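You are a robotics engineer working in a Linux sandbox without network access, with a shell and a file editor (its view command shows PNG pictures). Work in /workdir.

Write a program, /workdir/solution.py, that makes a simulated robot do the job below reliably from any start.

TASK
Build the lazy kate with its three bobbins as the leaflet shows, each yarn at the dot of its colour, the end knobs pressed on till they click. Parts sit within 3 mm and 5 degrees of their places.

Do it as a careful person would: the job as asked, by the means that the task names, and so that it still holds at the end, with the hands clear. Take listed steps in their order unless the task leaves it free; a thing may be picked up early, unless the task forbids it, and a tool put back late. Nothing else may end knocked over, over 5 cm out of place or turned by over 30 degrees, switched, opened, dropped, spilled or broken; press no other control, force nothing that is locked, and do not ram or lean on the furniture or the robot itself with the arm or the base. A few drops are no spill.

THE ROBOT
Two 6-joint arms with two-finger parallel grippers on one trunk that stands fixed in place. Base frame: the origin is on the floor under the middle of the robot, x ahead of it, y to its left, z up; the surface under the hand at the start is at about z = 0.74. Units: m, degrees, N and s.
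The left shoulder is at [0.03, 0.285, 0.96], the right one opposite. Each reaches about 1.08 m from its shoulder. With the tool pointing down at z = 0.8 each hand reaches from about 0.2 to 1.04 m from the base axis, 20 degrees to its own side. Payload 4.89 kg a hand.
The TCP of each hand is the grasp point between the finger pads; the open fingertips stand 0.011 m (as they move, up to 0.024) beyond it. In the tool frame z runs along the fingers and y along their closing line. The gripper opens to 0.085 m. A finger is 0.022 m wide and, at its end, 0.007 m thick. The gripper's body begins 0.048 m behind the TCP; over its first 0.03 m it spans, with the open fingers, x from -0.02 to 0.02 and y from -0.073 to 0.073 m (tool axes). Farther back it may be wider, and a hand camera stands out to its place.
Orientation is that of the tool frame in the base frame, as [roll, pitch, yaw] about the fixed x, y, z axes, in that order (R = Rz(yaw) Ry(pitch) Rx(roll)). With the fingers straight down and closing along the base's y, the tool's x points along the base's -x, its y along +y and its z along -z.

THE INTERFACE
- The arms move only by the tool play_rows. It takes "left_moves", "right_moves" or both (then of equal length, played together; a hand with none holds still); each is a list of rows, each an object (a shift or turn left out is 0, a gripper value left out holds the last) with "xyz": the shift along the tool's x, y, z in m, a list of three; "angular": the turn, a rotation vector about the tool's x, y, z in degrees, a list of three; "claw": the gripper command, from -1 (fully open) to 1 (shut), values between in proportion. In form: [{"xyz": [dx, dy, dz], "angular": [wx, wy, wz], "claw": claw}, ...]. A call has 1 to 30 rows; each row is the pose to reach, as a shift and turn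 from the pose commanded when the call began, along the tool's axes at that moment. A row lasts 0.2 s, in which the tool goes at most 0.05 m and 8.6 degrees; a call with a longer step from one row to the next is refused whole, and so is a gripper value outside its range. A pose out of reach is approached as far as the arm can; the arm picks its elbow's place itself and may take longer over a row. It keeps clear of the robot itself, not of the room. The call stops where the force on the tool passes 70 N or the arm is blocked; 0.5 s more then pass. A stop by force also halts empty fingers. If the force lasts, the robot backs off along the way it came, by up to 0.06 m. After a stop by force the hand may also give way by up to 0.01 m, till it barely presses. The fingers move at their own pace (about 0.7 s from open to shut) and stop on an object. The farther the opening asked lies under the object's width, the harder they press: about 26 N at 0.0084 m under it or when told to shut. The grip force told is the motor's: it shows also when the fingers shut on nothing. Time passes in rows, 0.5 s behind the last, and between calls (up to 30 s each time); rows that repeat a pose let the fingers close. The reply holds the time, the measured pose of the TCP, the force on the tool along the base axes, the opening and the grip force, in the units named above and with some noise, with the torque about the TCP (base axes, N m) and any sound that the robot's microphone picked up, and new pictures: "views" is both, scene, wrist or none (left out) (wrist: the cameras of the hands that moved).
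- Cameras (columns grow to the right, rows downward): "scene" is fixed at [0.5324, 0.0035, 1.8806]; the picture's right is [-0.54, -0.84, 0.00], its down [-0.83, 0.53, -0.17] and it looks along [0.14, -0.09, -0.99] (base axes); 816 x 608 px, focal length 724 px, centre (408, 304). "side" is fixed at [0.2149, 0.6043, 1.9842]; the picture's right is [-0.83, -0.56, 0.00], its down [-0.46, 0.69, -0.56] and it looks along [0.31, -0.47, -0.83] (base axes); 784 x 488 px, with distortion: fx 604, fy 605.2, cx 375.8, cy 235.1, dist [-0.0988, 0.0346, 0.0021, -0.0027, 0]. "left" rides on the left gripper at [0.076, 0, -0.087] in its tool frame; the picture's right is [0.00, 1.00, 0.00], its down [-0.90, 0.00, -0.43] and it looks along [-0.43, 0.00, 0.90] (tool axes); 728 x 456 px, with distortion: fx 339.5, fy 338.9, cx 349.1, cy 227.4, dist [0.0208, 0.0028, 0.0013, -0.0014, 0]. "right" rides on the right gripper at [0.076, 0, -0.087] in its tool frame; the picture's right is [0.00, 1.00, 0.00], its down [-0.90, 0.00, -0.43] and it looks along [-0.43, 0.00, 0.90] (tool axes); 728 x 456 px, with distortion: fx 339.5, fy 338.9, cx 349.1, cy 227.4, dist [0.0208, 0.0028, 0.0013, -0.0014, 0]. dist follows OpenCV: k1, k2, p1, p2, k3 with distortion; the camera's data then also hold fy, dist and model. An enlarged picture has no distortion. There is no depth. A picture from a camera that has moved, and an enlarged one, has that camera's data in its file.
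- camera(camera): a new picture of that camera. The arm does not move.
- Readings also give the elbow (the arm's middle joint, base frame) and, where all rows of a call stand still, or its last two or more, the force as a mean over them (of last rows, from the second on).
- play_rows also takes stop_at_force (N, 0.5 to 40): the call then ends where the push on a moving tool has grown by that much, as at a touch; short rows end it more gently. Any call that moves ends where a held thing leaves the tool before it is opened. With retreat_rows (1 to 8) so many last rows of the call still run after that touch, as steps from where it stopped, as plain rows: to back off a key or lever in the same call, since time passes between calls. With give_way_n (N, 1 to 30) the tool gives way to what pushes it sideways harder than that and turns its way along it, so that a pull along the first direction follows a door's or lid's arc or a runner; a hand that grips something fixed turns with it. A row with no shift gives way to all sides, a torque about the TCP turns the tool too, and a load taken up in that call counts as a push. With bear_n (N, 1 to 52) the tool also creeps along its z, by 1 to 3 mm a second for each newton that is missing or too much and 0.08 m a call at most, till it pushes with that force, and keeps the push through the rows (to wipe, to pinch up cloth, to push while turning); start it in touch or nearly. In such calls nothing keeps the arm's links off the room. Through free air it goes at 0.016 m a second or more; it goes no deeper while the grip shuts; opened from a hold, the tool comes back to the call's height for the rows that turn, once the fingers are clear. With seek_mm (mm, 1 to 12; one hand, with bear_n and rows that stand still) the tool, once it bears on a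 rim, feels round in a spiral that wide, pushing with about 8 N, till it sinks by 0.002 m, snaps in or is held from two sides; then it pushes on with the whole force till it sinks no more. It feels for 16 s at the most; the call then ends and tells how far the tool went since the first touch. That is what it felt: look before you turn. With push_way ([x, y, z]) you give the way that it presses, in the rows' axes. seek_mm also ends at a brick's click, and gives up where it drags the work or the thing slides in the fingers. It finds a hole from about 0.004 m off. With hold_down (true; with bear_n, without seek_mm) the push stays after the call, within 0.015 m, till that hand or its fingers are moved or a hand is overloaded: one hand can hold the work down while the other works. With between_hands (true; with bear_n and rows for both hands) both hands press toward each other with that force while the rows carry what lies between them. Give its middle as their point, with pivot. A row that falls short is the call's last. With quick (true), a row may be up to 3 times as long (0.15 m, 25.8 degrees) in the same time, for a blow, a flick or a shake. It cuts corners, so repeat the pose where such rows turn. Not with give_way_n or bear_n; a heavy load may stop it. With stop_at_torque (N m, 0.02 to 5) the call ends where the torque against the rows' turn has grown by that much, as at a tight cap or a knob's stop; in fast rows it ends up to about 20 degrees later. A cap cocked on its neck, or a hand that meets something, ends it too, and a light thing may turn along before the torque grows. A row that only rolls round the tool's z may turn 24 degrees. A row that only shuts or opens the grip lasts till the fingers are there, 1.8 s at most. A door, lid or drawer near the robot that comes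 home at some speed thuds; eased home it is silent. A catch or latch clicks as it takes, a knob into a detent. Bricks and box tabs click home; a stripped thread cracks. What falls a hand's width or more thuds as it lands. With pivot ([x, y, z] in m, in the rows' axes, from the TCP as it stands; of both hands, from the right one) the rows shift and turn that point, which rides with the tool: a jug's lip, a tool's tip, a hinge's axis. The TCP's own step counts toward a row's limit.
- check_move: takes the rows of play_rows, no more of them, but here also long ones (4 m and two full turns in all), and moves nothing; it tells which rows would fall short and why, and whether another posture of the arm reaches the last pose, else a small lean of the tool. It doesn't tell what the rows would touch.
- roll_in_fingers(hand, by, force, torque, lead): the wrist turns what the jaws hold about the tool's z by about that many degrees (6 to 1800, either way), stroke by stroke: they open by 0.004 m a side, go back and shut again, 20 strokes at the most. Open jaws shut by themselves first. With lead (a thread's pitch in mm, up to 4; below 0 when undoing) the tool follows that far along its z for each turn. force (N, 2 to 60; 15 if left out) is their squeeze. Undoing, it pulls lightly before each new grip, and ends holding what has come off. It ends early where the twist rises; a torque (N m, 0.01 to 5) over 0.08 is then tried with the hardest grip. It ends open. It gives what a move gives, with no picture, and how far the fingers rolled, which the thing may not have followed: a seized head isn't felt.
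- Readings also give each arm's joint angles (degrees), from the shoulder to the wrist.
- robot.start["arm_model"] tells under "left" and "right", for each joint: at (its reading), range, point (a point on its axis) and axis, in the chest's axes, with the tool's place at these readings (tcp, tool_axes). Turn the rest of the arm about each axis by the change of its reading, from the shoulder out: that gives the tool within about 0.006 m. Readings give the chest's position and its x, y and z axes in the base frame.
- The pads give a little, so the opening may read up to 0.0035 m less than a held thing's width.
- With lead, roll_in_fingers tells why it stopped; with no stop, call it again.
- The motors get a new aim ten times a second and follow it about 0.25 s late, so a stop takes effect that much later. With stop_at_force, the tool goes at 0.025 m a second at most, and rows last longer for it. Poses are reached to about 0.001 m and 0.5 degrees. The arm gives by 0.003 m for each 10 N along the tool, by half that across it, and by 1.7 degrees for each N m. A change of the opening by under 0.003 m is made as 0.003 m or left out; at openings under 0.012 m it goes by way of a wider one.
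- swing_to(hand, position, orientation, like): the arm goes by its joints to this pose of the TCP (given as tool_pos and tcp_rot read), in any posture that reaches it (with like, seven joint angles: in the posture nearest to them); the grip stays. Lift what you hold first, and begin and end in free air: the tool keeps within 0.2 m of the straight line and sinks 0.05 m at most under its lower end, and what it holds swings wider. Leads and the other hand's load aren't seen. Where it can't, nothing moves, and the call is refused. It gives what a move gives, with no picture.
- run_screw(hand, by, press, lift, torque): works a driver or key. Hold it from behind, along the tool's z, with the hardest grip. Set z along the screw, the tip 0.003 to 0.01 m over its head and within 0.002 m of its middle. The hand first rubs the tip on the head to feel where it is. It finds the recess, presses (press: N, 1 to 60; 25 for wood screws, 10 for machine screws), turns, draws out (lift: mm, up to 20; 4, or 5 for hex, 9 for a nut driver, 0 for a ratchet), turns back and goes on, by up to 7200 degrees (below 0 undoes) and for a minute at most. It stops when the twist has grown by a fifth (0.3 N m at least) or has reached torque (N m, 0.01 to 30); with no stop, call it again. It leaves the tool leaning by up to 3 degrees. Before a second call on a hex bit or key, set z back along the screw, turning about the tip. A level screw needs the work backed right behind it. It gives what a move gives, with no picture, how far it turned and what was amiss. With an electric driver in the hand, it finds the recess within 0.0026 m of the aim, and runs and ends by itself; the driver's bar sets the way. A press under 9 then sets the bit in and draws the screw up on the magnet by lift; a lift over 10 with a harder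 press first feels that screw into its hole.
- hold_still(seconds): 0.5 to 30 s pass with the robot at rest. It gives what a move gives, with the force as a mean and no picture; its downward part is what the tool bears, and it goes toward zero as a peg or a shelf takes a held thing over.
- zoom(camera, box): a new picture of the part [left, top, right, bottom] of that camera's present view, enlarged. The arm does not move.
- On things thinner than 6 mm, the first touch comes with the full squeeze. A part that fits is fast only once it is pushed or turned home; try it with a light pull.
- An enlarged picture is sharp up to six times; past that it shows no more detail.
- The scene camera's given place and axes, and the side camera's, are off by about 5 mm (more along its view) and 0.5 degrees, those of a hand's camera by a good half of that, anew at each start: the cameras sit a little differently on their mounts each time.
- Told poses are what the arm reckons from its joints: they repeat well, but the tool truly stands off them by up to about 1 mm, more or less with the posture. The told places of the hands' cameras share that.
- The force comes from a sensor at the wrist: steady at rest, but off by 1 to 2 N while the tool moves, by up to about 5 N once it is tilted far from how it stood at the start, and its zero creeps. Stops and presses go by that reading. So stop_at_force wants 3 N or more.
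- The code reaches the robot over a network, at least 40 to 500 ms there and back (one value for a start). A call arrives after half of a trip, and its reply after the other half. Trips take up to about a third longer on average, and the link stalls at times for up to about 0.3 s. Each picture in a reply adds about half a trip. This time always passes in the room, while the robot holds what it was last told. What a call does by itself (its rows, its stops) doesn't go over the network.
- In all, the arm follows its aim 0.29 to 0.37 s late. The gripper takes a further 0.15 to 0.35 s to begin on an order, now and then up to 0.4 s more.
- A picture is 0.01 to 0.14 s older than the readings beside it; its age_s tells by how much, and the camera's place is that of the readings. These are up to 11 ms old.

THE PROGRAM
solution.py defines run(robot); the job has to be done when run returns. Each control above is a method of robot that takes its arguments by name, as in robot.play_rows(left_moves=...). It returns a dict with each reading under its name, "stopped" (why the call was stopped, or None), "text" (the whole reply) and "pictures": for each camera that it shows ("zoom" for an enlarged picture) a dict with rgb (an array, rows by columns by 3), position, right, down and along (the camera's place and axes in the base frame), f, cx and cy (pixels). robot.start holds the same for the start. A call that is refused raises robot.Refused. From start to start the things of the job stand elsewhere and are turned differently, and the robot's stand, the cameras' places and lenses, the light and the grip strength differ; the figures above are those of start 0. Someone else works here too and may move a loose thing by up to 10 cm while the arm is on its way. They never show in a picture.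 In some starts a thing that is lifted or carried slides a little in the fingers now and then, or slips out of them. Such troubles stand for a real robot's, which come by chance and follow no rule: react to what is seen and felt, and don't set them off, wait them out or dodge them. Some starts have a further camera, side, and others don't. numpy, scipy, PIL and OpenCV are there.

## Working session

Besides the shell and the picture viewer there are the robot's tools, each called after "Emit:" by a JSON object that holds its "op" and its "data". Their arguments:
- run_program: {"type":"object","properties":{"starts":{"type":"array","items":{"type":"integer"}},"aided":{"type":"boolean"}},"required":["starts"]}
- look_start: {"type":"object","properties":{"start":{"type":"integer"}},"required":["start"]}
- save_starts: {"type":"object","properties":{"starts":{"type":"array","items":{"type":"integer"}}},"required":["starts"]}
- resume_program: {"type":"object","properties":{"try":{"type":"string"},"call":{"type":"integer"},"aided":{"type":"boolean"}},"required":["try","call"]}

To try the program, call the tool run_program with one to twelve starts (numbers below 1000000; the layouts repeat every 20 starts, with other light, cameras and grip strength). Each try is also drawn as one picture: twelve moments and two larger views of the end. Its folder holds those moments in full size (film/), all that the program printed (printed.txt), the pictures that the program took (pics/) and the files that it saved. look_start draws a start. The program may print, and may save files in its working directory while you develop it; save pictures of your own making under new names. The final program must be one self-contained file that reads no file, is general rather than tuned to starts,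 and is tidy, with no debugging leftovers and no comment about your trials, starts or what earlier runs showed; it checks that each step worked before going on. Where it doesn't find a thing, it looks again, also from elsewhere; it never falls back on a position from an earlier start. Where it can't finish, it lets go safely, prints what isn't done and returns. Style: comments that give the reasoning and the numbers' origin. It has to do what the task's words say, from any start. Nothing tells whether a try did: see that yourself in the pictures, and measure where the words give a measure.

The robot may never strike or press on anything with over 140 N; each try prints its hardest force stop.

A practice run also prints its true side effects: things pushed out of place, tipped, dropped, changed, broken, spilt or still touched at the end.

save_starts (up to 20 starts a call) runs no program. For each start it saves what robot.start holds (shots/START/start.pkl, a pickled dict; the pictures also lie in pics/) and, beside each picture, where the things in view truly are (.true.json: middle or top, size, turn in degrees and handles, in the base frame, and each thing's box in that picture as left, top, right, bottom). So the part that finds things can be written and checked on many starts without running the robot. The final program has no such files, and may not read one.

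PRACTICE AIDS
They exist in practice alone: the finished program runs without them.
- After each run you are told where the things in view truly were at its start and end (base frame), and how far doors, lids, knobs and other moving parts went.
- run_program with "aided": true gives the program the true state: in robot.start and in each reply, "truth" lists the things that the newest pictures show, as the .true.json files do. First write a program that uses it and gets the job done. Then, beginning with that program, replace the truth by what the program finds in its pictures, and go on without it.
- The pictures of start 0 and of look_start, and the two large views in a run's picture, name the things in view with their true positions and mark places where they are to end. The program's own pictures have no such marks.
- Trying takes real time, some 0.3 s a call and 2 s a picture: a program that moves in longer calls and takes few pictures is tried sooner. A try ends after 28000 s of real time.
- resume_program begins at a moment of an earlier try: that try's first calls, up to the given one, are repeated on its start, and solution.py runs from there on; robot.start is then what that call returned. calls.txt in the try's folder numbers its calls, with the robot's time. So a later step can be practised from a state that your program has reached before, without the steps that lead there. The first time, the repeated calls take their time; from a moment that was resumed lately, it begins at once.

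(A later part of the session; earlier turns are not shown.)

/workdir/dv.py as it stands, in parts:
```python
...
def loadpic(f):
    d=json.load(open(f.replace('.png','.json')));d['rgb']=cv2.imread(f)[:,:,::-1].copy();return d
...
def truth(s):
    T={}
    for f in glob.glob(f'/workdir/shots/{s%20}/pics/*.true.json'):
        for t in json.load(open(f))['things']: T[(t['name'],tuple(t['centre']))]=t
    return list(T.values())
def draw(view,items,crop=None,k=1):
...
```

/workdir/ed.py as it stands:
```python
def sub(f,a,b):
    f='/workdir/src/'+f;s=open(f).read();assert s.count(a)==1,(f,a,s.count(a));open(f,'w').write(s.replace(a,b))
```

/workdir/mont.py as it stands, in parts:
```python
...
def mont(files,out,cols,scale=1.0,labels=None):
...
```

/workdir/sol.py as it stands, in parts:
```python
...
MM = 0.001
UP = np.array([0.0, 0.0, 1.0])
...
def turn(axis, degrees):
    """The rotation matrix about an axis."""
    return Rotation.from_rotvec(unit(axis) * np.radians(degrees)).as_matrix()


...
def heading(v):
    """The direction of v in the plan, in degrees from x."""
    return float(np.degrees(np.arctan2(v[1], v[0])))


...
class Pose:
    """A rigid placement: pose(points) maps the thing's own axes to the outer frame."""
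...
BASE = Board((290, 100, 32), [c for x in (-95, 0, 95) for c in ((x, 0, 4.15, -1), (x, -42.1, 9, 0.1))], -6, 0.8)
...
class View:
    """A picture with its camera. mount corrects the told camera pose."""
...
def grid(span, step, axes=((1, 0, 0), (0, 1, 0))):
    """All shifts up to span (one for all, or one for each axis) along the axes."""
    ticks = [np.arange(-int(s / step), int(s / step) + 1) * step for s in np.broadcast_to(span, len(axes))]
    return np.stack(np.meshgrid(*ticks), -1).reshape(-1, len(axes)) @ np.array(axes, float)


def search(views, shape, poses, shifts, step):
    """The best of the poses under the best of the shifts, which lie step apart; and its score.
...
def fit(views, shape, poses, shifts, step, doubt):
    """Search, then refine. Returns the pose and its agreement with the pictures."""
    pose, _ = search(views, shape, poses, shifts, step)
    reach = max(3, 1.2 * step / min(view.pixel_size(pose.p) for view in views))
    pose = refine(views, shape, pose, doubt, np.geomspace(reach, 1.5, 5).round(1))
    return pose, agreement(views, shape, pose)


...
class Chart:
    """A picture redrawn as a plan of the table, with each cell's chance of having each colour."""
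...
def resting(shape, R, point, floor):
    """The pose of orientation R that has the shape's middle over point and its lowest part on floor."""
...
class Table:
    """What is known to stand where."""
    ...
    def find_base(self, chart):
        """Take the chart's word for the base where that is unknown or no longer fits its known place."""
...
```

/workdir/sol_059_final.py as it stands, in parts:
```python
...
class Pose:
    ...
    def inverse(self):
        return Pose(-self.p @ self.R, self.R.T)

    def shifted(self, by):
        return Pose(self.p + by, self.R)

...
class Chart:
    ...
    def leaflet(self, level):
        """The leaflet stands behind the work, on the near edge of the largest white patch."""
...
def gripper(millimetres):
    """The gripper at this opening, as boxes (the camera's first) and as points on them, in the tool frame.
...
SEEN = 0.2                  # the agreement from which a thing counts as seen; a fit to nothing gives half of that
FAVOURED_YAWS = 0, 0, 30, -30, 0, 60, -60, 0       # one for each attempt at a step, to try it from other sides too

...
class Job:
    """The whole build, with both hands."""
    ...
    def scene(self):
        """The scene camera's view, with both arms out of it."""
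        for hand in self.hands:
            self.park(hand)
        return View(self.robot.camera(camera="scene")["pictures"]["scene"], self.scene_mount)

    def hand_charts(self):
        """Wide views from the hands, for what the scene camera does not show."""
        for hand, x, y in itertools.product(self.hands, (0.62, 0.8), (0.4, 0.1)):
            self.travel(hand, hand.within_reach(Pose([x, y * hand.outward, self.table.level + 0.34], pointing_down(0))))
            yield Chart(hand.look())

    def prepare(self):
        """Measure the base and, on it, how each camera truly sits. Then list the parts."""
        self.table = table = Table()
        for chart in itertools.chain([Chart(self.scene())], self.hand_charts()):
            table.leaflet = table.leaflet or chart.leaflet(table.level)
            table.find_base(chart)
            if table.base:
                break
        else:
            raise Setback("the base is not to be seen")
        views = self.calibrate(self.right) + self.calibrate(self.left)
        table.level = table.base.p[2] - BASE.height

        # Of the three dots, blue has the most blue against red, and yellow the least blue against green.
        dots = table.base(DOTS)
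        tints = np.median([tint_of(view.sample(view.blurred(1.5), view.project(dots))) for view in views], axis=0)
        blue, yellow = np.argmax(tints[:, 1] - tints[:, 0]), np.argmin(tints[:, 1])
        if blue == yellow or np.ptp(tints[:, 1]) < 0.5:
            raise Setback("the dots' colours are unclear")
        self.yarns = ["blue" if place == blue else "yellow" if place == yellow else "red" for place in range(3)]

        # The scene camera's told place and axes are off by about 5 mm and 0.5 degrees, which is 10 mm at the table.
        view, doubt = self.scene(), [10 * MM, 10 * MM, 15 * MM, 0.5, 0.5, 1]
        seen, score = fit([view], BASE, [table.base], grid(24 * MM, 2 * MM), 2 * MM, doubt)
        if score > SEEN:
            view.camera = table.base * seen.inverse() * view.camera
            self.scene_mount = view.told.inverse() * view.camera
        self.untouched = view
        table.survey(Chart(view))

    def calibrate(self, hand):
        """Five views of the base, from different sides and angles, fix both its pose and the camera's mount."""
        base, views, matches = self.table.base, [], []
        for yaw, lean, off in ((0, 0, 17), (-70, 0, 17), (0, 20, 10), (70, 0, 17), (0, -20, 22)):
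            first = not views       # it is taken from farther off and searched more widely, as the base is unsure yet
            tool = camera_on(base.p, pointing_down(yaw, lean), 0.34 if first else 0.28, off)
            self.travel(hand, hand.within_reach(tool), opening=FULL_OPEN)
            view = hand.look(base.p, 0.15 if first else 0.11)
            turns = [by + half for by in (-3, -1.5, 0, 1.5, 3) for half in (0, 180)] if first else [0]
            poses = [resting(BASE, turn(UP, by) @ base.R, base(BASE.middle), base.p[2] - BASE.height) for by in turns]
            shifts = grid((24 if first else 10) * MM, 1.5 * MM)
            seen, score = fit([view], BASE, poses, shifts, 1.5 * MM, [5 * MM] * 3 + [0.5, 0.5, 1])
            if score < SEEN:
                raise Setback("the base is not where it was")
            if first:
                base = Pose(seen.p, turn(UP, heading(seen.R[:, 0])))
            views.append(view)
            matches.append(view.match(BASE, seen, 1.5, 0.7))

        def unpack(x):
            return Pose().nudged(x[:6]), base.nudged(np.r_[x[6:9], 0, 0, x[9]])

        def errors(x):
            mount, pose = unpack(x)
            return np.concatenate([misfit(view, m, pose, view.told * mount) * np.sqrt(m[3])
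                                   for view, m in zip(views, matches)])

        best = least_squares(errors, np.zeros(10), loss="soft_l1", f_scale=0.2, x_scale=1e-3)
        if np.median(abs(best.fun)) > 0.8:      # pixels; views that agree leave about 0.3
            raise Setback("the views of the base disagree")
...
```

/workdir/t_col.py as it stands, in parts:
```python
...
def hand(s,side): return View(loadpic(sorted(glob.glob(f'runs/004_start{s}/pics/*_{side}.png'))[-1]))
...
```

```bash
cd /workdir && cat runs/059_start437/pics/007_zoom.json; sed -n 1,282p src/d_survey.py
```

```text
{"position": [0.6429, 0.0407, 1.0952], "right": [-0.0005, 1.0, 0.0006], "down": [0.9025, 0.0002, 0.4308], "along": [0.4308, 0.0007, -0.9025], "f": 506.9, "cx": 364.2, "cy": 300.5, "age_s": 0.082}

# --------------------------------------------------------------- surveying

# Tints are (log red/green, log blue/green, log brightness) less the table's own, which takes
# out each camera's colour cast and exposure. Mean and spread, as sampled from pictures.
TINTS = {
    "table": ((0, 0, 0), (0.05, 0.07, 0.25)),
    "shadow": ((0.03, 0, -0.6), (0.06, 0.09, 0.25)),
    "teal": ((-0.33, 0.38, -0.05), (0.06, 0.07, 0.25)),
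    "cherry": ((0.22, -0.11, -0.05), (0.07, 0.1, 0.25)),
    "walnut": ((0.14, 0.08, -0.38), (0.07, 0.09, 0.2)),
    "maple": ((-0.09, 0.08, 0.35), (0.05, 0.07, 0.15)),
    "black": ((-0.2, 0.33, -0.85), (0.12, 0.1, 0.25)),
    "white": ((-0.22, 0.34, 0.5), (0.07, 0.08, 0.2)),
    "red": ((1.05, 0.37, -0.65), (0.3, 0.15, 0.35)),
    "yellow": ((-0.03, -1.0, -0.2), (0.1, 0.3, 0.35)),
    "blue": ((-0.75, 1.05, -0.45), (0.18, 0.22, 0.35)),
}
COLOURS = {"base": "cherry", "bar": "cherry", "thick tray": "teal", "thin tray": "teal", "washer": "black",
           "whorl": "walnut", "flange": "maple", "knob": "white", "rod": "steel",
           **{yarn + " core": yarn for yarn in YARNS}}

TABLE_LEVEL = 0.74          # as the task tells; measured again on the base
PLAUSIBLE = 0.1             # the score from which a patch is worth a closer look; parts in plain view have 0.3 to 0.6
CELL = 2.5 * MM             # about 1.5 pixels of the scene camera
CELLS = np.stack(np.meshgrid(np.arange(0.36, 1.12, CELL), np.arange(-0.72, 0.7, CELL),
                             TABLE_LEVEL + 0.025, indexing="ij"), -1)[:, :, 0]      # all that the hands reach


def grown(mask, cells):
    """The mask, widened by so many cells all round."""
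    return cv2.dilate(mask.astype(np.uint8), cv2.getStructuringElement(cv2.MORPH_ELLIPSE, (2 * cells + 1,) * 2)) > 0


def stencil(mask):
    """Weights that give 1 for a patch of just this shape: colour inside counts for it, colour round it against."""
    rim = grown(mask, 4) & ~grown(mask, 1)
    return (mask / max(mask.sum(), 1) - 0.6 * rim / max(rim.sum(), 1)).astype(np.float32)


class Chart:
    """A picture redrawn as a plan of the table, with each cell's chance of having each colour."""

    def __init__(self, view):
        self.view = view
        self.pixels = view.project(CELLS)
        self.seen = view.contains(self.pixels) & ~view.hidden(CELLS)
        tints = tint_of(view.sample(view.blurred(0.7), self.pixels) - DARK)
        warm = tints[self.seen & (tints[..., 1] < -0.2)][::7]
        table = np.median(warm, axis=0) if len(warm) else np.zeros(3)
        for _ in range(8):      # the table's tint is the commonest of the warm ones
            weight = np.exp(-np.sum(((warm - table) / TINTS["table"][1]) ** 2, -1) / 2) + 1e-12
            table = weight @ warm / weight.sum() if len(warm) else table
        # Student's t law, whose long tails allow for glints and shade.
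        odds = {name: (1 + np.sum(((tints - table - mean) / spread) ** 2, -1) / 6) ** -4.5
                for name, (mean, spread) in TINTS.items()}
        total = sum(odds.values()) + 1e-3       # with a little left for "none of these"
        self.chance = {name: (odd / total * self.seen).astype(np.float32) for name, odd in odds.items()}
        # A lying rod mirrors the ceiling. That makes a thin bluish-bright streak in the colour of what it lies on.
        blue = np.log(view.sample(view.blurred(0.7), self.pixels)[..., 2])
        ground = sum(self.chance[name] for name in ("table", "shadow", "teal", "cherry"))
        bright = cv2.morphologyEx(blue, cv2.MORPH_TOPHAT, np.ones((5, 5))) / 0.2
        gap = cv2.morphologyEx(ground, cv2.MORPH_BLACKHAT, np.ones((9, 9)), borderValue=0)
        self.chance["steel"] = np.clip(bright, 0, 1) * np.clip(gap, 0, 1)

    def cell_of(self, points):
        """The (row, column) behind or in front of which the camera sees each point."""
        return (self.view.at_height(points, CELLS[0, 0, 2]) - CELLS[0, 0])[..., :2] / CELL

    def cover(self, thing, corner, size):
        """Which cells of a window the thing covers in the picture."""
        hull = cv2.convexHull(((self.cell_of(thing.hull) - corner)[:, ::-1] * 16).astype(np.int32))
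        return cv2.fillPoly(np.zeros(size, np.uint8), [hull], 255, cv2.LINE_AA, shift=4) > 200

    def erase(self, thing, margin=2, colours=None):
        """Take a known thing off the chart, so that it is not mistaken for a part."""
        covered = grown(self.cover(thing, 0, self.seen.shape), margin)
        for colour in colours or self.chance:
            self.chance[colour][covered] = 0

    def overlay(self, thing, slack):
        """The thing shifted by up to slack cells so that it covers its colour best, scored by that."""
        cells = self.cell_of(thing.hull)
        corner = cells.min(0).astype(int) - 5
        size = cells.max(0).astype(int) + 6 - corner
        rows, columns = [np.clip(np.arange(c - slack, c + s + slack), 0, n - 1)
                         for c, s, n in zip(corner, size, self.seen.shape)]
        fill = cv2.matchTemplate(self.chance[COLOURS[thing.name]][np.ix_(rows, columns)],
                                 stencil(self.cover(thing, corner, size)), cv2.TM_CCORR)
        shift = (np.array(np.unravel_index(fill.argmax(), fill.shape)) - slack) * CELL
        return Thing(thing.name, thing.pose.shifted([*shift, 0]), float(fill.max()))

    def peaks(self, name, count, colour=None):
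        """Up to count patches (point, heading, score) of this thing's footprint, in its colour or the given one."""
        shape, chance = SHAPES[name], self.chance[colour or COLOURS[name]]
        cells = int(np.linalg.norm(shape.half) / CELL) + 5
        ticks = np.arange(-cells, cells + 1) * CELL
        around = np.stack(np.meshgrid(ticks, ticks, 0, indexing="ij"), -1)[:, :, 0]
        fill, best, found = 0, 0, []
        for yaw in range(0, 180, 3 if shape is ROD else 5 if isinstance(shape, Board) else 180):
            footprint = shape.distance(around @ (lying(yaw) if shape is ROD else turn(UP, yaw)) + shape.middle) < 0
            turned = cv2.filter2D(chance, -1, stencil(footprint), borderType=cv2.BORDER_CONSTANT)
            fill, best = np.maximum(turned, fill), np.where(turned > fill, yaw, best)
        while len(found) < count and fill.max() > 0.15:
            at = np.unravel_index(fill.argmax(), fill.shape)
            found.append((CELLS[at], best[at], float(fill[at])))
            fill[np.linalg.norm(CELLS - CELLS[at], axis=-1) < 0.9 * max(shape.width, shape.height)] = 0
        return found

    def leaflet(self, level):
        """The leaflet stands behind the work, on the near edge of the largest white patch."""
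        white = (self.chance["white"] > 0.5) & (CELLS[..., 0] > 0.7)
        count, labels, stats, _ = cv2.connectedComponentsWithStats(
            cv2.morphologyEx(white.astype(np.uint8), cv2.MORPH_CLOSE, np.ones((3, 3))))
        if count < 2 or stats[1:, cv2.CC_STAT_AREA].max() * CELL ** 2 < 0.004:       # ten times a knob's patch
            return None
        patch = CELLS[labels == 1 + stats[1:, cv2.CC_STAT_AREA].argmax()]
        hull = cv2.approxPolyDP(cv2.convexHull(patch[:, :2].astype(np.float32)), 5 * MM, True)[:, 0]
        near = np.argmin(np.roll(hull, -1, axis=0)[:, 1] - hull[:, 1])      # the hull runs anticlockwise
        left, right = [self.view.at_height(np.r_[hull[i % len(hull)], patch[0, 2]], level) for i in (near, near + 1)]
        R = turn(UP, heading(right - left)) @ turn([1, 0, 0], LEAFLET_LEAN)
        return Thing("leaflet", Pose((left + right) / 2 + R[:, 1] * LEAFLET.half[1], R))


def resting(shape, R, point, floor):
    """The pose of orientation R that has the shape's middle over point and its lowest part on floor."""
    if isinstance(shape, Board):
        drop = abs(R[2]) @ shape.half
    else:
        drop = abs(R[2, 2]) * shape.half[2] + np.hypot(*R[2, :2]) * shape.radius
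    return Pose(np.r_[point[:2], floor + drop] - R @ shape.middle, R)


def lying(yaw):
    """On its side, with its top toward yaw."""
    return turn(UP, yaw) @ turn([0, 1, 0], 90)


def distinct(things, least):
    """Those of the things that score more than least and do not overlap a better one, the best first."""
    kept = []
    for thing in sorted(things, key=lambda thing: -thing.score):
        if thing.score > least and all(other.distance(thing.middle) > 10 * MM for other in kept):
            kept.append(thing)
    return kept


class Table:
    """What is known to stand where."""

    def __init__(self):
        self.level = TABLE_LEVEL
        self.base = None
        self.leaflet = None
        self.trays = []
        self.loose = []
        self.visited = []       # the loose things that a hand has gone to in vain
        self.built = {}         # (name, place): pose in the base's axes

    def kate(self):
        """The base, and what is built on it."""
        return [Thing("base", self.base)] + [Thing(name, self.base * pose) for (name, _), pose in self.built.items()]

    def boards(self):
        """What a part may lie on, other than the table."""
        return self.trays + ([Thing("base", self.base)] if self.base else [])

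    def things(self):
        leaflet = [self.leaflet] if self.leaflet else []
        return self.kate() + self.trays + self.loose + [Thing("table", Pose(self.level * UP))] + leaflet

    def floors(self, point, doubt):
        """The levels on which a thing that is within doubt of point may rest."""
        levels, on_table = [], True
        for board in self.boards():
            gap = outside(abs(board.pose.inverse()(point) - board.shape.middle)[:2] - board.shape.half[:2])
            levels += [self.level + board.shape.height] * int(gap < doubt)
            on_table &= gap > -doubt
        return levels + [self.level] * int(on_table)

    def missing(self, name):
        """How many such parts are still to be built in."""
        return (1 if name == "bar" or name.endswith("core") else 3) - sum(built == name for built, _ in self.built)

    def lacks(self, name, least):
        """Whether fewer such parts are seen, with more than this score, than are still to be built in."""
        return sum(thing.name == name and thing.score > least for thing in self.loose) < self.missing(name)

    def add(self, thing, place):
        """Count a part as built in."""
        self.built[thing.name, place] = self.base.inverse() * thing.pose
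        self.loose = [other for other in self.loose if self.missing(other.name) and thing.distance(other.middle) > 0]

    def visit(self, name):
        """Take the likeliest such part off the list. Each visit in vain halves a place's chance.

        One that has fallen on the base goes first, before the next parts shut it in."""
        def chance(thing):
            visits = sum(old.name == name and old.distance(thing.middle) < 5 * MM for old in self.visited)
            return thing.score / 2 ** visits * (3 if self.floors(thing.middle, 0) == [self.level + BASE.height] else 1)

        thing = max([thing for thing in self.loose if thing.name == name], key=chance, default=None)
        if thing:
            self.loose.remove(thing)
            self.visited.append(thing)
        return thing and thing.top_up()

    def find(self, chart, name, count, least=PLAUSIBLE):
        """The best count patches of this thing's colour whose edges fit its shape too."""
        view, shape, found = chart.view, SHAPES[name], []
        for point, yaw, _ in chart.peaks(name, count + 2):
            if isinstance(shape, Board):
                halves = (0, 180) if shape is BASE else (0,)        # only the base has a front
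                turns = [turn(UP, yaw + by + half) for by in (-3, -1.5, 0, 1.5, 3) for half in halves]
                turns += [R @ turn([1, 0, 0], 90) for R in turns if shape is BAR]
            else:
                turns = [np.eye(3)] + [lying(yaw) for yaw in range(0, 180, 12) if shape is CORE]
            loose = shape not in (BASE, THICK_TRAY, THIN_TRAY)
            guesses = []
            for R, floor in itertools.product(turns, self.floors(point, 40 * MM) if loose else [self.level]):
                middle = view.at_height(point, resting(shape, R, point, floor)(shape.middle)[2])
                guess = chart.overlay(Thing(name, resting(shape, R, middle, floor)), 8)
                guess.score -= 0.2 * (loose and floor not in self.floors(guess.middle, 2 * MM))
                guesses.append(guess)
            fill = max(guess.score for guess in guesses)
            step = max(MM, view.pixel_size(point))
            # The bar's narrow side fills its patch up to 0.15 better even when it lies flat, so its edges decide.
            likely = [guess.pose for guess in guesses if guess.score > fill - (0.19 if shape is BAR else 0.06)]
            pose, score = search([view], shape, likely, grid(5 * MM, step), step)
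            pose = refine([view], shape, pose, [2 * MM, 2 * MM, 0, 0, 0, 4], (2, 1.5, 1.5))
            found.append(Thing(name, pose, score * fill))
        return distinct(found, least)[:count]

    def find_rods(self, chart):
        """Lying rods show as streaks. Standing, they have no colour of their own, so the tray's sockets say where to
        look. The tray looks alike when turned half round: the edges seen at the sockets say on which side first."""
        view, shape, rods = chart.view, rod_top(ROD.height - SOCKET_DEPTH), []
        for point, yaw, score in chart.peaks("rod", self.missing("rod")):
            floor = max(self.floors(point, 0), default=self.level)
            if score > 0.3:
                middle = view.at_height(point, floor + ROD.radius)
                rods.append(Thing("rod", resting(ROD, lying(yaw), middle, floor), score))
        if len(rods) == self.missing("rod"):
            return rods
        for tray, half in itertools.product([tray for tray in self.trays if tray.shape is THICK_TRAY], (0, 180)):
            poses = [Pose(socket + UP * shape.height) for socket in (tray.pose * Pose(R=turn(UP, half)))(SOCKETS)]
            step = view.pixel_size(poses[0].p) / 2
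            scores = [search([view], shape, [pose], grid(3 * MM, step), step)[1] for pose in poses]
            rods += [Thing("rod", pose, (2 * score + max(scores)) / 3) for pose, score in zip(poses, scores)]
        return rods

    def find_fallen(self, chart, before, name):
        """A fallen disc may end shaded and foreshortened, but it has changed the picture since before."""
        view, shape, found = chart.view.change_since(before), SHAPES[name], []
        # The grain changes a picture by up to 15 %. Where it is bare now, a part has only been taken away.
        change = np.linalg.norm(np.log(view.sample(view.blurred(0.7), chart.pixels) / GREY), axis=-1)
        covered = chart.seen - chart.chance["table"] - chart.chance["teal"]
        chart.chance["new"] = np.clip(change / 0.15 - 1, 0, 1) * covered
        for thing in self.kate()[1:] + self.loose:
            chart.erase(thing, 1, ["new"])
        for point, _, fill in chart.peaks(name, 3, "new"):
            floor = max(self.floors(point, 0), default=self.level)
            pose = resting(shape, np.eye(3), view.at_height(point, floor + shape.height), floor)
            found.append(Thing(name, pose, 0.6 * fill))

        # Leaning on a board's side, it may be lost in the bobbins' shadows. So its outline is sought along all sides.
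        for board, side, tilt in itertools.product(self.boards(), range(4), np.radians(range(35, 90, 5))):
            # Its rim stands on the table, and its underside or its upper rim touches the board.
            rim = min(board.shape.height / np.tan(tilt), shape.width * np.cos(tilt))
            out = rim - shape.radius * np.cos(tilt) + shape.height / 2 * np.sin(tilt)
            if out > 0:     # or it would tip onto the board
                frame = board.pose * Pose(board.shape.middle, turn(UP, 90 * side))
                across, along = np.roll(board.shape.half[:2], side)
                R = frame.R @ turn([0, 1, 0], np.degrees(tilt))
                pose = resting(shape, R, frame([across + out, 0, 0]), self.level)
                step = view.pixel_size(pose.p)
                shifts = grid([2 * step, along], step, frame.R.T[:2])
                found.append(Thing(name, *search([view], shape, [pose], shifts, step)))
        return distinct(found, 0.27)[:self.missing(name)]       # shadows and taken parts score up to 0.25

    def find_base(self, chart):
```

```bash
cd /workdir && cat > t_437.py <<'E'
from sol import *
import dv
d='runs/059_start437/pics/'
for sc,zm in (('004_scene','007_zoom'),('010_scene','013_zoom'),('016_scene','019_zoom'),('022_scene','025_zoom'),('028_scene','031_zoom')):
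    t=Table();ch=Chart(View(dv.loadpic(d+sc+'.png')));t.find_base(ch);base=t.base
    print(base(BASE.middle),heading(base.R[:,0]))
    view=View(dv.loadpic(d+zm+'.png'))
    turns = [by + half for by in (-3, -1.5, 0, 1.5, 3) for half in (0, 180)]
    poses = [resting(BASE, turn(UP, by) @ base.R, base(BASE.middle), base.p[2] - BASE.height) for by in turns]
    shifts=grid(24*MM,1.5*MM)
    for p in poses:
        q,s=search([view],BASE,[p],shifts,1.5*MM);print('   ',q(BASE.middle),round(heading(q.R[:,0]),1),round(s,3))
    q,s=search([view],BASE,poses,shifts,1.5*MM)
    seen, score = fit([view], BASE, poses, shifts, 1.5 * MM, [5 * MM] * 3 + [0.5, 0.5, 1])
    print(seen(BASE.middle),heading(seen.R[:,0]),score)
    if sc[:3]=='004':
        from mont import mont
        mont([dv.draw(view,[(BASE,q)],k=1.3),dv.draw(view,[(BASE,seen)],k=1.3)],'m.png',2)
E
python t_437.py; ls runs/059_start437/pics | sed -n 31,60p | grep png
```

```text
[0.7455 0.0466 0.756 ] 161.38340685331758
    [0.759  0.0226 0.756 ] 158.4 0.135
    [0.768  0.0466 0.756 ] -21.6 0.102
    [0.7395 0.0241 0.756 ] 159.9 0.132
    [0.7215 0.0271 0.756 ] -20.1 0.146
    [0.738  0.0226 0.756 ] 161.4 0.189
    [0.7635 0.0421 0.756 ] -18.6 0.167
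    [0.726  0.0256 0.756 ] 162.9 0.14
    [0.768  0.0436 0.756 ] -17.1 0.148
    [0.759  0.0226 0.756 ] 164.4 0.129
    [0.723  0.0301 0.756 ] -15.6 0.113
[0.7392 0.0219 0.756 ] 161.5864814350633 0.1854127049446106
[0.7455 0.0466 0.756 ] 161.38048556314615
    [0.759  0.0226 0.756 ] 158.4 0.139
    [0.7215 0.0226 0.756 ] -21.6 0.099
    [0.7395 0.0241 0.756 ] 159.9 0.131
    [0.7695 0.0436 0.756 ] -20.1 0.145
    [0.738  0.0226 0.756 ] 161.4 0.186
    [0.7635 0.0421 0.756 ] -18.6 0.169
    [0.726  0.0256 0.756 ] 162.9 0.14
    [0.7635 0.0436 0.756 ] -17.1 0.132
    [0.7575 0.0226 0.756 ] 164.4 0.133
    [0.7305 0.0226 0.756 ] -15.6 0.107
[0.7393 0.0217 0.7561] 161.59140422553662 0.19223074615001678
[0.7455 0.0466 0.756 ] 161.38439235281237
    [0.759  0.0226 0.756 ] 158.4 0.135
    [0.7665 0.0466 0.756 ] -21.6 0.101
    [0.7395 0.0226 0.756 ] 159.9 0.131
    [0.7695 0.0421 0.756 ] -20.1 0.141
    [0.738  0.0226 0.756 ] 161.4 0.18
    [0.723  0.0271 0.756 ] -18.6 0.17
    [0.738  0.0226 0.756 ] 162.9 0.132
    [0.762  0.0451 0.756 ] -17.1 0.143
    [0.7575 0.0226 0.756 ] 164.4 0.127
    [0.7275 0.0241 0.756 ] -15.6 0.11
[0.7393 0.0217 0.7562] 161.5820895497422 0.165269136428833
[0.7455 0.0466 0.756 ] 161.38509432006308
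    [0.759  0.0226 0.756 ] 158.4 0.139
    [0.768  0.0466 0.756 ] -21.6 0.1
    [0.741  0.0241 0.756 ] 159.9 0.132
    [0.7695 0.0421 0.756 ] -20.1 0.142
    [0.738  0.0226 0.756 ] 161.4 0.192
    [0.723  0.0271 0.756 ] -18.6 0.172
    [0.738  0.0226 0.756 ] 162.9 0.142
    [0.768  0.0436 0.756 ] -17.1 0.137
    [0.7575 0.0226 0.756 ] 164.4 0.134
    [0.726  0.0241 0.756 ] -15.6 0.11
[0.7393 0.0217 0.7562] 161.58102462773542 0.19550560414791107
[0.7455 0.0466 0.756 ] 161.38660267112905
    [0.7575 0.0226 0.756 ] 158.4 0.146
    [0.7635 0.0361 0.756 ] -21.6 0.104
    [0.7395 0.0241 0.756 ] 159.9 0.127
    [0.7695 0.0436 0.756 ] -20.1 0.141
    [0.7245 0.0271 0.756 ] 161.4 0.181
    [0.7635 0.0421 0.756 ] -18.6 0.177
    [0.741  0.0226 0.756 ] 162.9 0.142
    [0.762  0.0451 0.756 ] -17.1 0.141
    [0.7575 0.0226 0.756 ] 164.4 0.145
    [0.7425 0.0241 0.756 ] -15.6 0.111
[0.7239 0.0271 0.7558] 161.60570962885907 0.2036372274160385
036_zoom.png
038_zoom.png
041_zoom.png
045_zoom.png
048_scene.png
051_zoom.png
053_zoom.png
056_zoom.png
058_zoom.png
061_zoom.png
065_zoom.png
067_zoom.png
070_zoom.png
072_zoom.png
075_zoom.png
```

View /workdir/m.png

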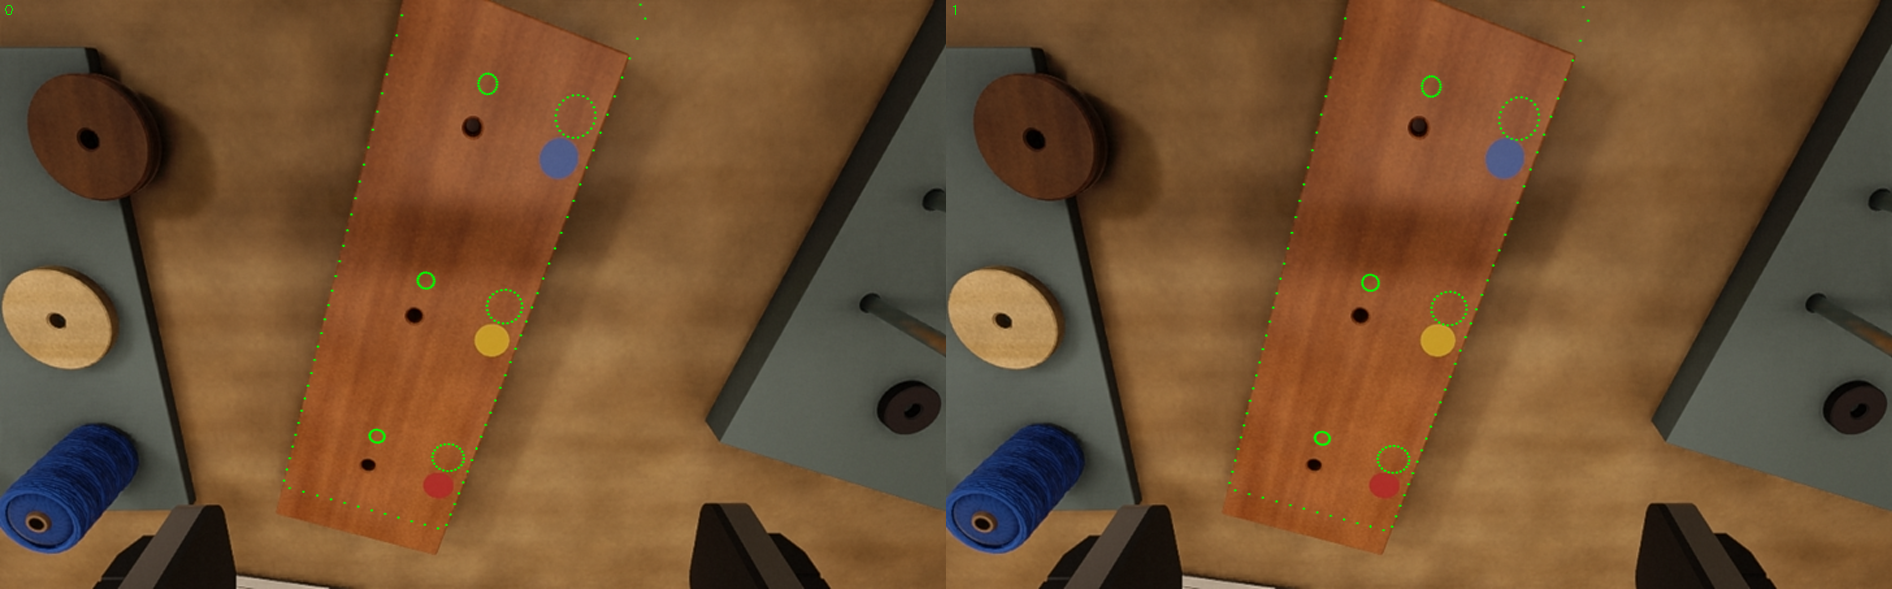

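```bash
cd /workdir && ls runs | wc -l; nproc; cat > t_sceneerr.py <<'E'
from sol import *
import dv,glob,re,pickle,os
from multiprocessing import Pool
def one(d):
    s=int(d.split('start')[1].split('_')[0])
    fs=sorted(glob.glob(d+'/pics/*.png'))
    fs=[f for f in fs if not os.path.basename(f).startswith('000')]
    if len(fs)<12 or 'scene' not in fs[0] or 'zoom' not in fs[1]: return None
    tr=[t for t in dv.truth(s) if 'base' in t['name']][0]
    t=Table();ch=Chart(View(dv.loadpic(fs[0])));t.find_base(ch);base=t.base
    if base is None: return (d,None)
    err=(base(BASE.middle)-tr['centre'])[:2]*1000
    sc=[]
    for k,f in enumerate(fs[1:11]):
        if 'zoom' not in f: break
        view=View(dv.loadpic(f));first=k%5==0
        turns = [by + half for by in (-3, -1.5, 0, 1.5, 3) for half in (0, 180)] if k==0 else [0]
        poses = [resting(BASE, turn(UP, by) @ base.R, np.array(tr['centre']), base.p[2] - BASE.height) for by in turns]
        seen, score = fit([view], BASE, poses, grid(10*MM,1.5*MM), 1.5 * MM, [5 * MM] * 3 + [0.5, 0.5, 1])
        if k==0: b0=seen; base = Pose(seen.p, turn(UP, heading(seen.R[:, 0])))
        sc.append(score)
    return d,err,sc
if __name__=='__main__':
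    ds=[d for d in sorted(glob.glob('runs/*')) if int(d[5:8])>=36 and os.path.isdir(d+'/pics')]
    with Pool(os.cpu_count()) as p: R=[r for r in p.map(one,ds) if r]
    pickle.dump(R,open('sceneerr.pkl','wb'))
    R=[r for r in R if r[1] is not None]
    E=np.array([r[1] for r in R]);print(len(R),E.std(0),np.sort(np.abs(E).max(1))[-12:].round(1))
    S=np.array([min(r[2]) for r in R]);print(np.sort(S)[:15].round(2),np.median(S))
    for r in sorted(R,key=lambda r:min(r[2]))[:6]: print(r[0],r[1].round(1),np.round(r[2],2))
E
export OMP_NUM_THREADS=1; time python t_sceneerr.py
```

```text
243
2
90 [6.275  8.1494] [14.8 14.9 15.3 16.2 16.2 16.9 17.  19.1 20.4 20.6 21.3 27.6]
[0.17 0.23 0.27 0.29 0.35 0.47 0.5  0.5  0.51 0.53 0.53 0.54 0.55 0.55 0.55] 0.60361647605896
runs/052_start378 [-1.2 -7.9] [0.68 0.63 0.67 0.66 0.66 0.63 0.57 0.64 0.6  0.17]
runs/057_start393 [4.6 9.8] [0.72 0.64 0.71 0.66 0.7  0.67 0.6  0.66 0.23 0.66]
runs/048_start326 [-5.5  5.4] [0.67 0.64 0.69 0.66 0.66 0.65 0.27 0.68 0.64 0.38]
runs/058_start393 [4.6 9.8] [0.7  0.64 0.69 0.66 0.71 0.67 0.61 0.65 0.29 0.67]
runs/059_start439 [-17.   -9.5] [0.61 0.65 0.68 0.63 0.62 0.59 0.66 0.61 0.35 0.63]
runs/057_start416 [0.7 1.6] [0.58 0.65 0.65 0.65 0.64 0.55 0.58 0.47 0.62 0.63]
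real	0m50.523s
user	1m25.547s
sys	0m1.567s
```

```bash
cd /workdir && grep -n "def look" -A34 src/e_hand.py && cat > t_low.py <<'E'
from sol import *
import dv,glob,os
from mont import mont
ims=[];L=[]
for d,k in (('runs/052_start378',9),('runs/057_start393',8),('runs/048_start326',6),('runs/048_start326',9),('runs/059_start439',8),('runs/057_start416',7)):
    s=int(d.split('start')[1]);fs=[f for f in sorted(glob.glob(d+'/pics/*.png')) if not os.path.basename(f).startswith('000')]
    tr=[t for t in dv.truth(s) if 'base' in t['name']][0]
    t=Table();t.find_base(Chart(View(dv.loadpic(fs[0]))));base=t.base
    v0=View(dv.loadpic(fs[1]))
    poses = [resting(BASE, turn(UP, by+h) @ base.R, np.array(tr['centre']), base.p[2] - BASE.height) for by in (-3,-1.5,0,1.5,3) for h in (0,180)]
    seen,_=fit([v0], BASE, poses, grid(10*MM,1.5*MM), 1.5 * MM, [5 * MM] * 3 + [0.5, 0.5, 1]);base = Pose(seen.p, turn(UP, heading(seen.R[:, 0])))
    view=View(dv.loadpic(fs[1+k]))
    out=[]
    for span in (10,20):
        seen, score = fit([view], BASE, [resting(BASE,base.R,np.array(tr['centre']),base.p[2]-BASE.height)], grid(span*MM,1.5*MM), 1.5 * MM, [5 * MM] * 3 + [0.5, 0.5, 1])
        print(d,k,span,((seen(BASE.middle)-tr['centre'])*1000).round(1),round(score,2))
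        if span==10: ims.append(dv.draw(view,[(BASE,seen)]));L.append('%s %d %.2f'%(d,k,score))
mont(ims,'m.png',3,0.85,L)
E
python t_low.py
```

```text
209:    def look(self, points=None, margin=0, at_load=False):
210-        """A picture: the whole view, or the part round these points, at most six times enlarged."""
211-        if points is None:
212-            picture = self.robot.camera(camera=self.side)["pictures"][self.side]
213-        else:
214-            camera = self.pose * self.eye * self.mount
215-            ways = np.vstack([camera.R.T[:2], -camera.R.T[:2]])
216-            pixels = self.lens.project(np.reshape(points, (-1, 1, 3)) + margin * ways, camera).reshape(-1, 2)
217-            pixels = np.clip(pixels, 0, self.lens.size)
218-            half = self.lens.size * np.clip(np.max(np.ptp(pixels, axis=0) / self.lens.size), 1 / 6, 0.98) / 2
219-            middle = np.clip((pixels.min(0) + pixels.max(0)) / 2, half, self.lens.size - half)
220-            box = np.r_[middle - half, middle + half].tolist()
221-            picture = self.robot.zoom(camera=self.side, box=box)["pictures"]["zoom"]
222-        view = View(picture, self.mount)
223-        boxes = gripper(round(self.opening / MM))[0][4 if at_load else 1:]      # only the fingers can hide a load
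224-        view.blockers = [(box, self.pose * at) for box, at in boxes]
225-        if self.load and not at_load:
226-            view.blockers.append((self.load.shape, self.carried().pose))
227-        return view
runs/052_start378 9 10 [ 7.2  4.9 -4.9] 0.17
runs/052_start378 9 20 [12.4  4.5 -5. ] 0.19
runs/057_start393 8 10 [ 2.1 -4.9  4.8] 0.23
runs/057_start393 8 20 [ 2.1 -4.9  4.8] 0.23
runs/048_start326 6 10 [-0.1 -0.8 -2.8] 0.27
runs/048_start326 6 20 [-0.1 -0.8 -2.8] 0.27
runs/048_start326 9 10 [ 0.8 -1.1  1. ] 0.38
runs/048_start326 9 20 [ 0.8 -1.1  1. ] 0.38
runs/059_start439 8 10 [-0.9  1.3 -0.4] 0.35
runs/059_start439 8 20 [-0.9  1.3 -0.4] 0.35
runs/057_start416 7 10 [-1.9  0.1 -0. ] 0.47
runs/057_start416 7 20 [-1.9  0.1 -0. ] 0.47
```

View /workdir/m.png

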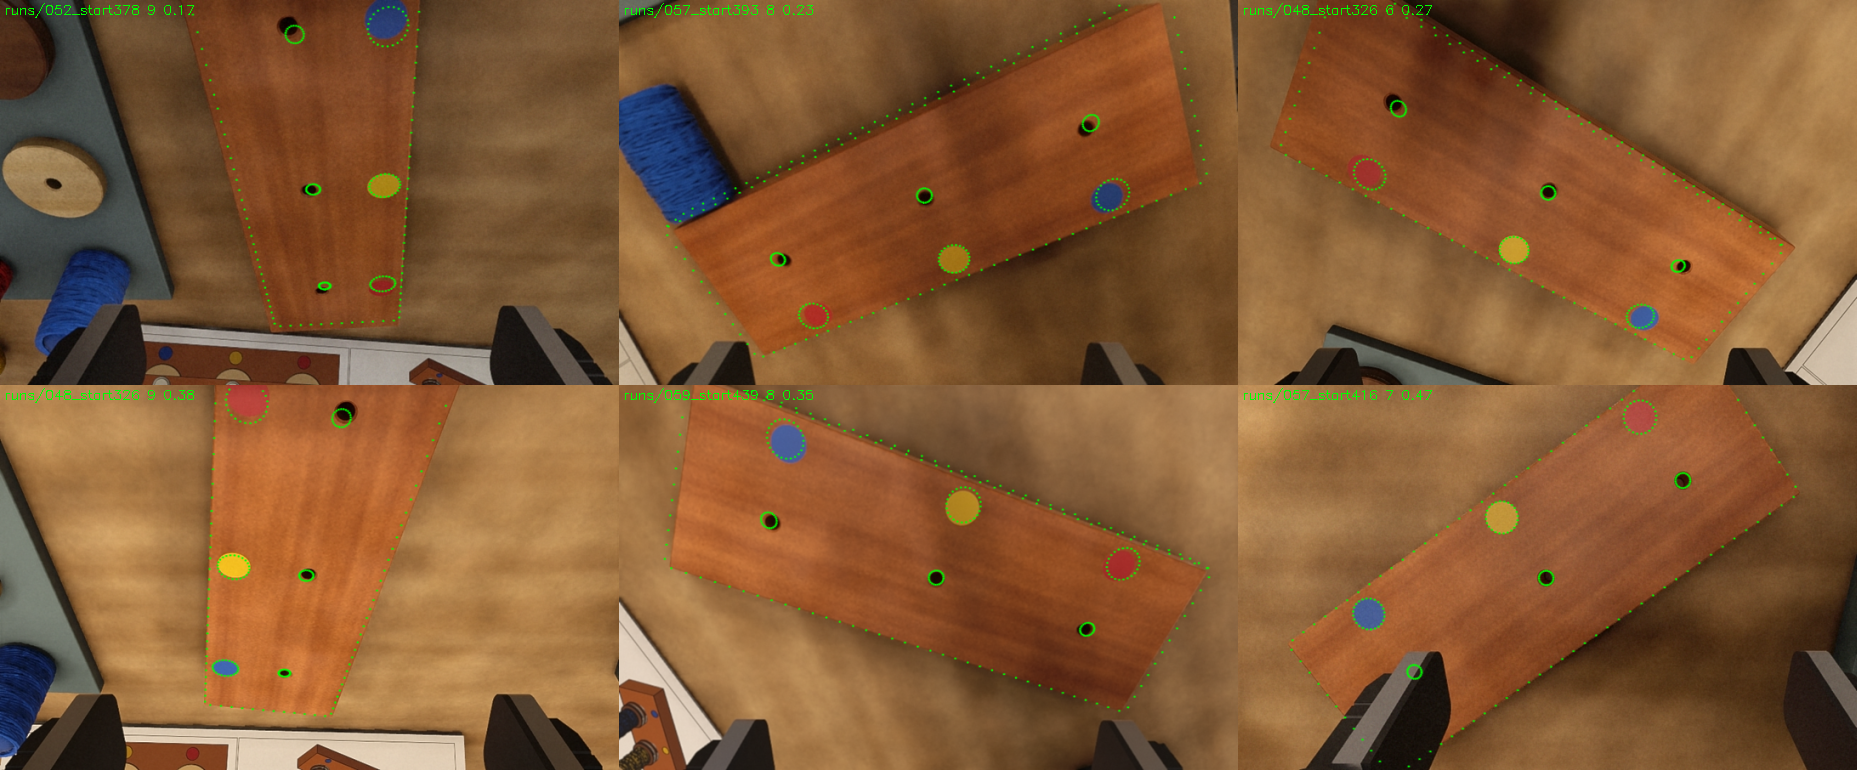

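```bash
cd /workdir && cat ed.py && python - <<'E'
from ed import sub
sub('f_job.py','''        self.table = table = Table()
        for chart in itertools.chain([Chart(self.scene())], self.hand_charts()):
            table.leaflet = table.leaflet or chart.leaflet(table.level)
''','''        self.table = table = Table()
        overview = Chart(self.scene())
        table.leaflet = overview.leaflet(table.level)
        # The attempts from other sides leave it to the hands to find the base.
        for chart in itertools.chain([] if self.favoured else [overview], self.hand_charts()):
            table.leaflet = table.leaflet or chart.leaflet(table.level)
''')
sub('f_job.py','''        # The scene camera's told place and axes are off by about 5 mm and 0.5 degrees, which is 10 mm at the table.
        view, doubt = self.scene(), [10 * MM, 10 * MM, 15 * MM, 0.5, 0.5, 1]
        seen, score = fit([view], BASE, [table.base], grid(24 * MM, 2 * MM), 2 * MM, doubt)
''','''        view, doubt = self.scene(), [10 * MM, 10 * MM, 15 * MM, 0.5, 0.5, 1]
        seen, score = fit([view], BASE, [table.base], grid(SCENE_ERROR, 2 * MM), 2 * MM, doubt)
''')
sub('f_job.py','''FAVOURED_YAWS = ''','''SCENE_ERROR = 45 * MM       # at the most: its camera's usual 5 mm and 0.5 degrees make 10 mm at the table
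FAVOURED_YAWS = ''')
sub('f_job.py','''        base, views, matches = self.table.base, [], []
''','''        base, hand.mount, views, matches = self.table.base, Pose(), [], []
''')
sub('f_job.py','''            turns = [by + half for by in (-3, -1.5, 0, 1.5, 3) for half in (0, 180)] if first else [0]
            poses = [resting(BASE, turn(UP, by) @ base.R, base(BASE.middle), base.p[2] - BASE.height) for by in turns]
            shifts = grid((24 if first else 10) * MM, 1.5 * MM)
            seen, score = fit([view], BASE, poses, shifts, 1.5 * MM, [5 * MM] * 3 + [0.5, 0.5, 1])
            if score < SEEN:
''','''            if first:
                poses = [resting(BASE, turn(UP, by + half) @ base.R, base(BASE.middle), base.p[2] - BASE.height)
                         for by in (-3, -1.5, 0, 1.5, 3) for half in (0, 180)]
                base, _ = search([view], BASE, poses, grid(SCENE_ERROR, 2.5 * MM), 2.5 * MM)
            shifts = grid(12 * MM, 1.5 * MM, np.eye(3))
            seen, score = fit([view], BASE, [base], shifts, 1.5 * MM, [5 * MM] * 3 + [0.5, 0.5, 1])
            if score < 1.5 * SEEN:      # a fit to its long sides alone may reach SEEN
''')
E
python build.py src/z_log.py >/dev/null; cp sol_059_final.py solution.py; grep -n "self.eye\|self.lens" src/e_hand.py | head
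cat > t_cal.py <<'E'
import sys,importlib,glob,os,pickle,time
import numpy as np, dv
from multiprocessing import Pool
M=importlib.import_module(sys.argv[1]);ERR=float(sys.argv[2])
from types import SimpleNamespace as NS
P=M.Pose;MM=M.MM
st=pickle.load(open('shots/0/start.pkl','rb'))
def eye():
    v=M.View(st['pictures']['right'])
    tool=P(st['right_tool_pos'],M.Rotation.from_euler('xyz',st['right_tcp_rot'],degrees=True).as_matrix())
    return tool.inverse()*v.told
EYE=eye()
class H:
    def __init__(s,fs): s.fs=list(fs);s.mount=P()
    def within_reach(s,t): return t
    def look(s,*a):
        v=M.View(dv.loadpic(s.fs.pop(0)),s.mount);tool=v.told*EYE.inverse()
        v.blockers=[(b,tool*at) for b,at in M.gripper(85)[0][1:]];return v
def one(d):
    s=int(d.split('start')[1].split('_')[0]);rng=np.random.default_rng(s)
    fs=[f for f in sorted(glob.glob(d+'/pics/*.png')) if not os.path.basename(f).startswith('000')]
    if s==437: fs=fs[16:]
    if len(fs)<12 or 'scene' not in fs[0] or 'scene' not in fs[11] or not all('zoom' in f for f in fs[1:11]): return None
    tr=[t for t in dv.truth(s) if 'base' in t['name']][0]
    J=M.Job.__new__(M.Job);J.table=t=M.Table();J.travel=lambda *a,**k:None
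    t.find_base(M.Chart(M.View(dv.loadpic(fs[0]))))
    if ERR: t.base=t.base.shifted((np.array(tr['centre'])-t.base(M.BASE.middle))*[1,1,0]+np.r_[rng.uniform(-ERR,ERR,2),0]*MM)
    sc=[];fit0=M.fit
    def fit(*a):
        r=fit0(*a);sc.append(r[1]);return r
    M.fit=fit;t0=time.process_time()
    try: J.calibrate(H(fs[1:6]));J.calibrate(H(fs[6:11]));res=(t.base(M.BASE.middle)-tr['centre'])*1000
    except M.Setback as e: res=str(e)
    M.fit=fit0;t0=time.process_time()-t0
    view=M.View(dv.loadpic(fs[11]))
    seen,s2=M.fit([view],M.BASE,[t.base],M.grid(getattr(M,'SCENE_ERROR',.024),2*MM),2*MM,[10*MM,10*MM,15*MM,.5,.5,1])
    return d,res,sc,t0,s2
if __name__=='__main__':
    ds=[d for d in sorted(glob.glob('runs/*')) if int(d[5:8])>=36 and os.path.isdir(d+'/pics')]
    with Pool(2) as p: R=[r for r in p.map(one,ds,1) if r]
    bad=[r for r in R if isinstance(r[1],str)];ok=[r for r in R if not isinstance(r[1],str)]
    print(len(R),'bad',len(bad),'cpu',np.mean([r[3] for r in R]).round(1))
    for r in bad[:6]: print(r[0],r[1],np.round(r[2],2))
    E=np.array([r[1] for r in ok]);print('err mean',E.mean(0),'sd',E.std(0),'max',abs(E).max(0))
    print('min scores',np.sort([min(r[2]) for r in ok])[:10].round(2),'scene',np.sort([r[4] for r in ok])[:8].round(2))
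E
export OMP_NUM_THREADS=1; python t_cal.py sol_059_final 0; python t_cal.py sol 0
```

```text
def sub(f,a,b):
    f='/workdir/src/'+f;s=open(f).read();assert s.count(a)==1,(f,a,s.count(a));open(f,'w').write(s.replace(a,b))
114:        self.lens = View(robot.start["pictures"][side])
115:        self.eye = self.pose.inverse() * self.lens.told
214:            camera = self.pose * self.eye * self.mount
216:            pixels = self.lens.project(np.reshape(points, (-1, 1, 3)) + margin * ways, camera).reshape(-1, 2)
217:            pixels = np.clip(pixels, 0, self.lens.size)
218:            half = self.lens.size * np.clip(np.max(np.ptp(pixels, axis=0) / self.lens.size), 1 / 6, 0.98) / 2
219:            middle = np.clip((pixels.min(0) + pixels.max(0)) / 2, half, self.lens.size - half)
89 bad 0 cpu 0.8
err mean [-0.0157 -0.1605 -0.003 ] sd [0.6298 0.6782 0.5338] max [1.5418 1.7908 1.4849]
min scores [0.55 0.55 0.56 0.57 0.57 0.58 0.58 0.58 0.58 0.59] scene [0.59 0.6  0.6  0.61 0.61 0.61 0.62 0.62]
89 bad 0 cpu 1.6
err mean [-0.0149 -0.1616 -0.0019] sd [0.6297 0.6783 0.5322] max [1.5419 1.7927 1.4806]
min scores [0.54 0.55 0.56 0.56 0.57 0.58 0.58 0.58 0.59 0.59] scene [0.59 0.6  0.61 0.61 0.61 0.61 0.61 0.62]
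```

```bash
cd /workdir && export OMP_NUM_THREADS=1; python t_cal.py sol_059_final 42; python t_cal.py sol 42; python - <<'E'
import sys;sys.argv=['x','sol','0']
from t_cal import *
fs=[f for f in sorted(glob.glob('runs/059_start437/pics/*.png')) if not os.path.basename(f).startswith('000')]
print([os.path.basename(f) for f in fs[8:28]])
tr=[t for t in dv.truth(437) if 'base' in t['name']][0]
J=M.Job.__new__(M.Job);J.table=t=M.Table();J.travel=lambda *a,**k:None
t.find_base(M.Chart(M.View(dv.loadpic(fs[8]))))
fit0=M.fit
def fit(*a):
    r=fit0(*a);print(round(r[1],2),end=' ');return r
M.fit=fit
J.calibrate(H(fs[9:14]));print((t.base(M.BASE.middle)-tr['centre'])*1000)
view=M.View(dv.loadpic(fs[8]))
for span in (.024,.045):
    seen,s2=M.fit([view],M.BASE,[t.base],M.grid(span,2*MM),2*MM,[10*MM,10*MM,15*MM,.5,.5,1]);print(span,(seen.p-t.base.p)*1000)
E
```

```text
89 bad 30 cpu 0.6
runs/042_start295 the base is not where it was [0.19]
runs/042_start306 the base is not where it was [0.18]
runs/048_start323 the base is not where it was [0.16]
runs/048_start326 the base is not where it was [0.18]
runs/048_start328 the base is not where it was [0.22 0.17]
runs/048_start330 the base is not where it was [0.08]
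err mean [ 0.008  -0.2378  0.005 ] sd [0.6594 0.6414 0.4959] max [1.4987 1.791  1.3656]
min scores [0.22 0.23 0.23 0.23 0.24 0.25 0.25 0.54 0.56 0.57] scene [0.59 0.6  0.6  0.61 0.61 0.61 0.62 0.62]
89 bad 0 cpu 2.1
err mean [-0.0152 -0.1618 -0.0014] sd [0.6297 0.6782 0.5326] max [1.5424 1.7932 1.4785]
min scores [0.55 0.55 0.56 0.56 0.57 0.58 0.58 0.58 0.59 0.59] scene [0.59 0.61 0.61 0.61 0.61 0.61 0.62 0.62]
['028_scene.png', '031_zoom.png', '033_zoom.png', '036_zoom.png', '038_zoom.png', '041_zoom.png', '045_zoom.png', '048_scene.png', '051_zoom.png', '053_zoom.png', '056_zoom.png', '058_zoom.png', '061_zoom.png', '065_zoom.png', '067_zoom.png', '070_zoom.png', '072_zoom.png', '075_zoom.png', '077_scene.png', '080_zoom.png']
0.68 0.66 0.67 0.68 0.65 [-1.0737  0.3744  0.9625]
0.25 0.024 [-3.0606 24.7808 -8.5002]
0.65 0.045 [-10.6244  27.465   -7.4507]
```

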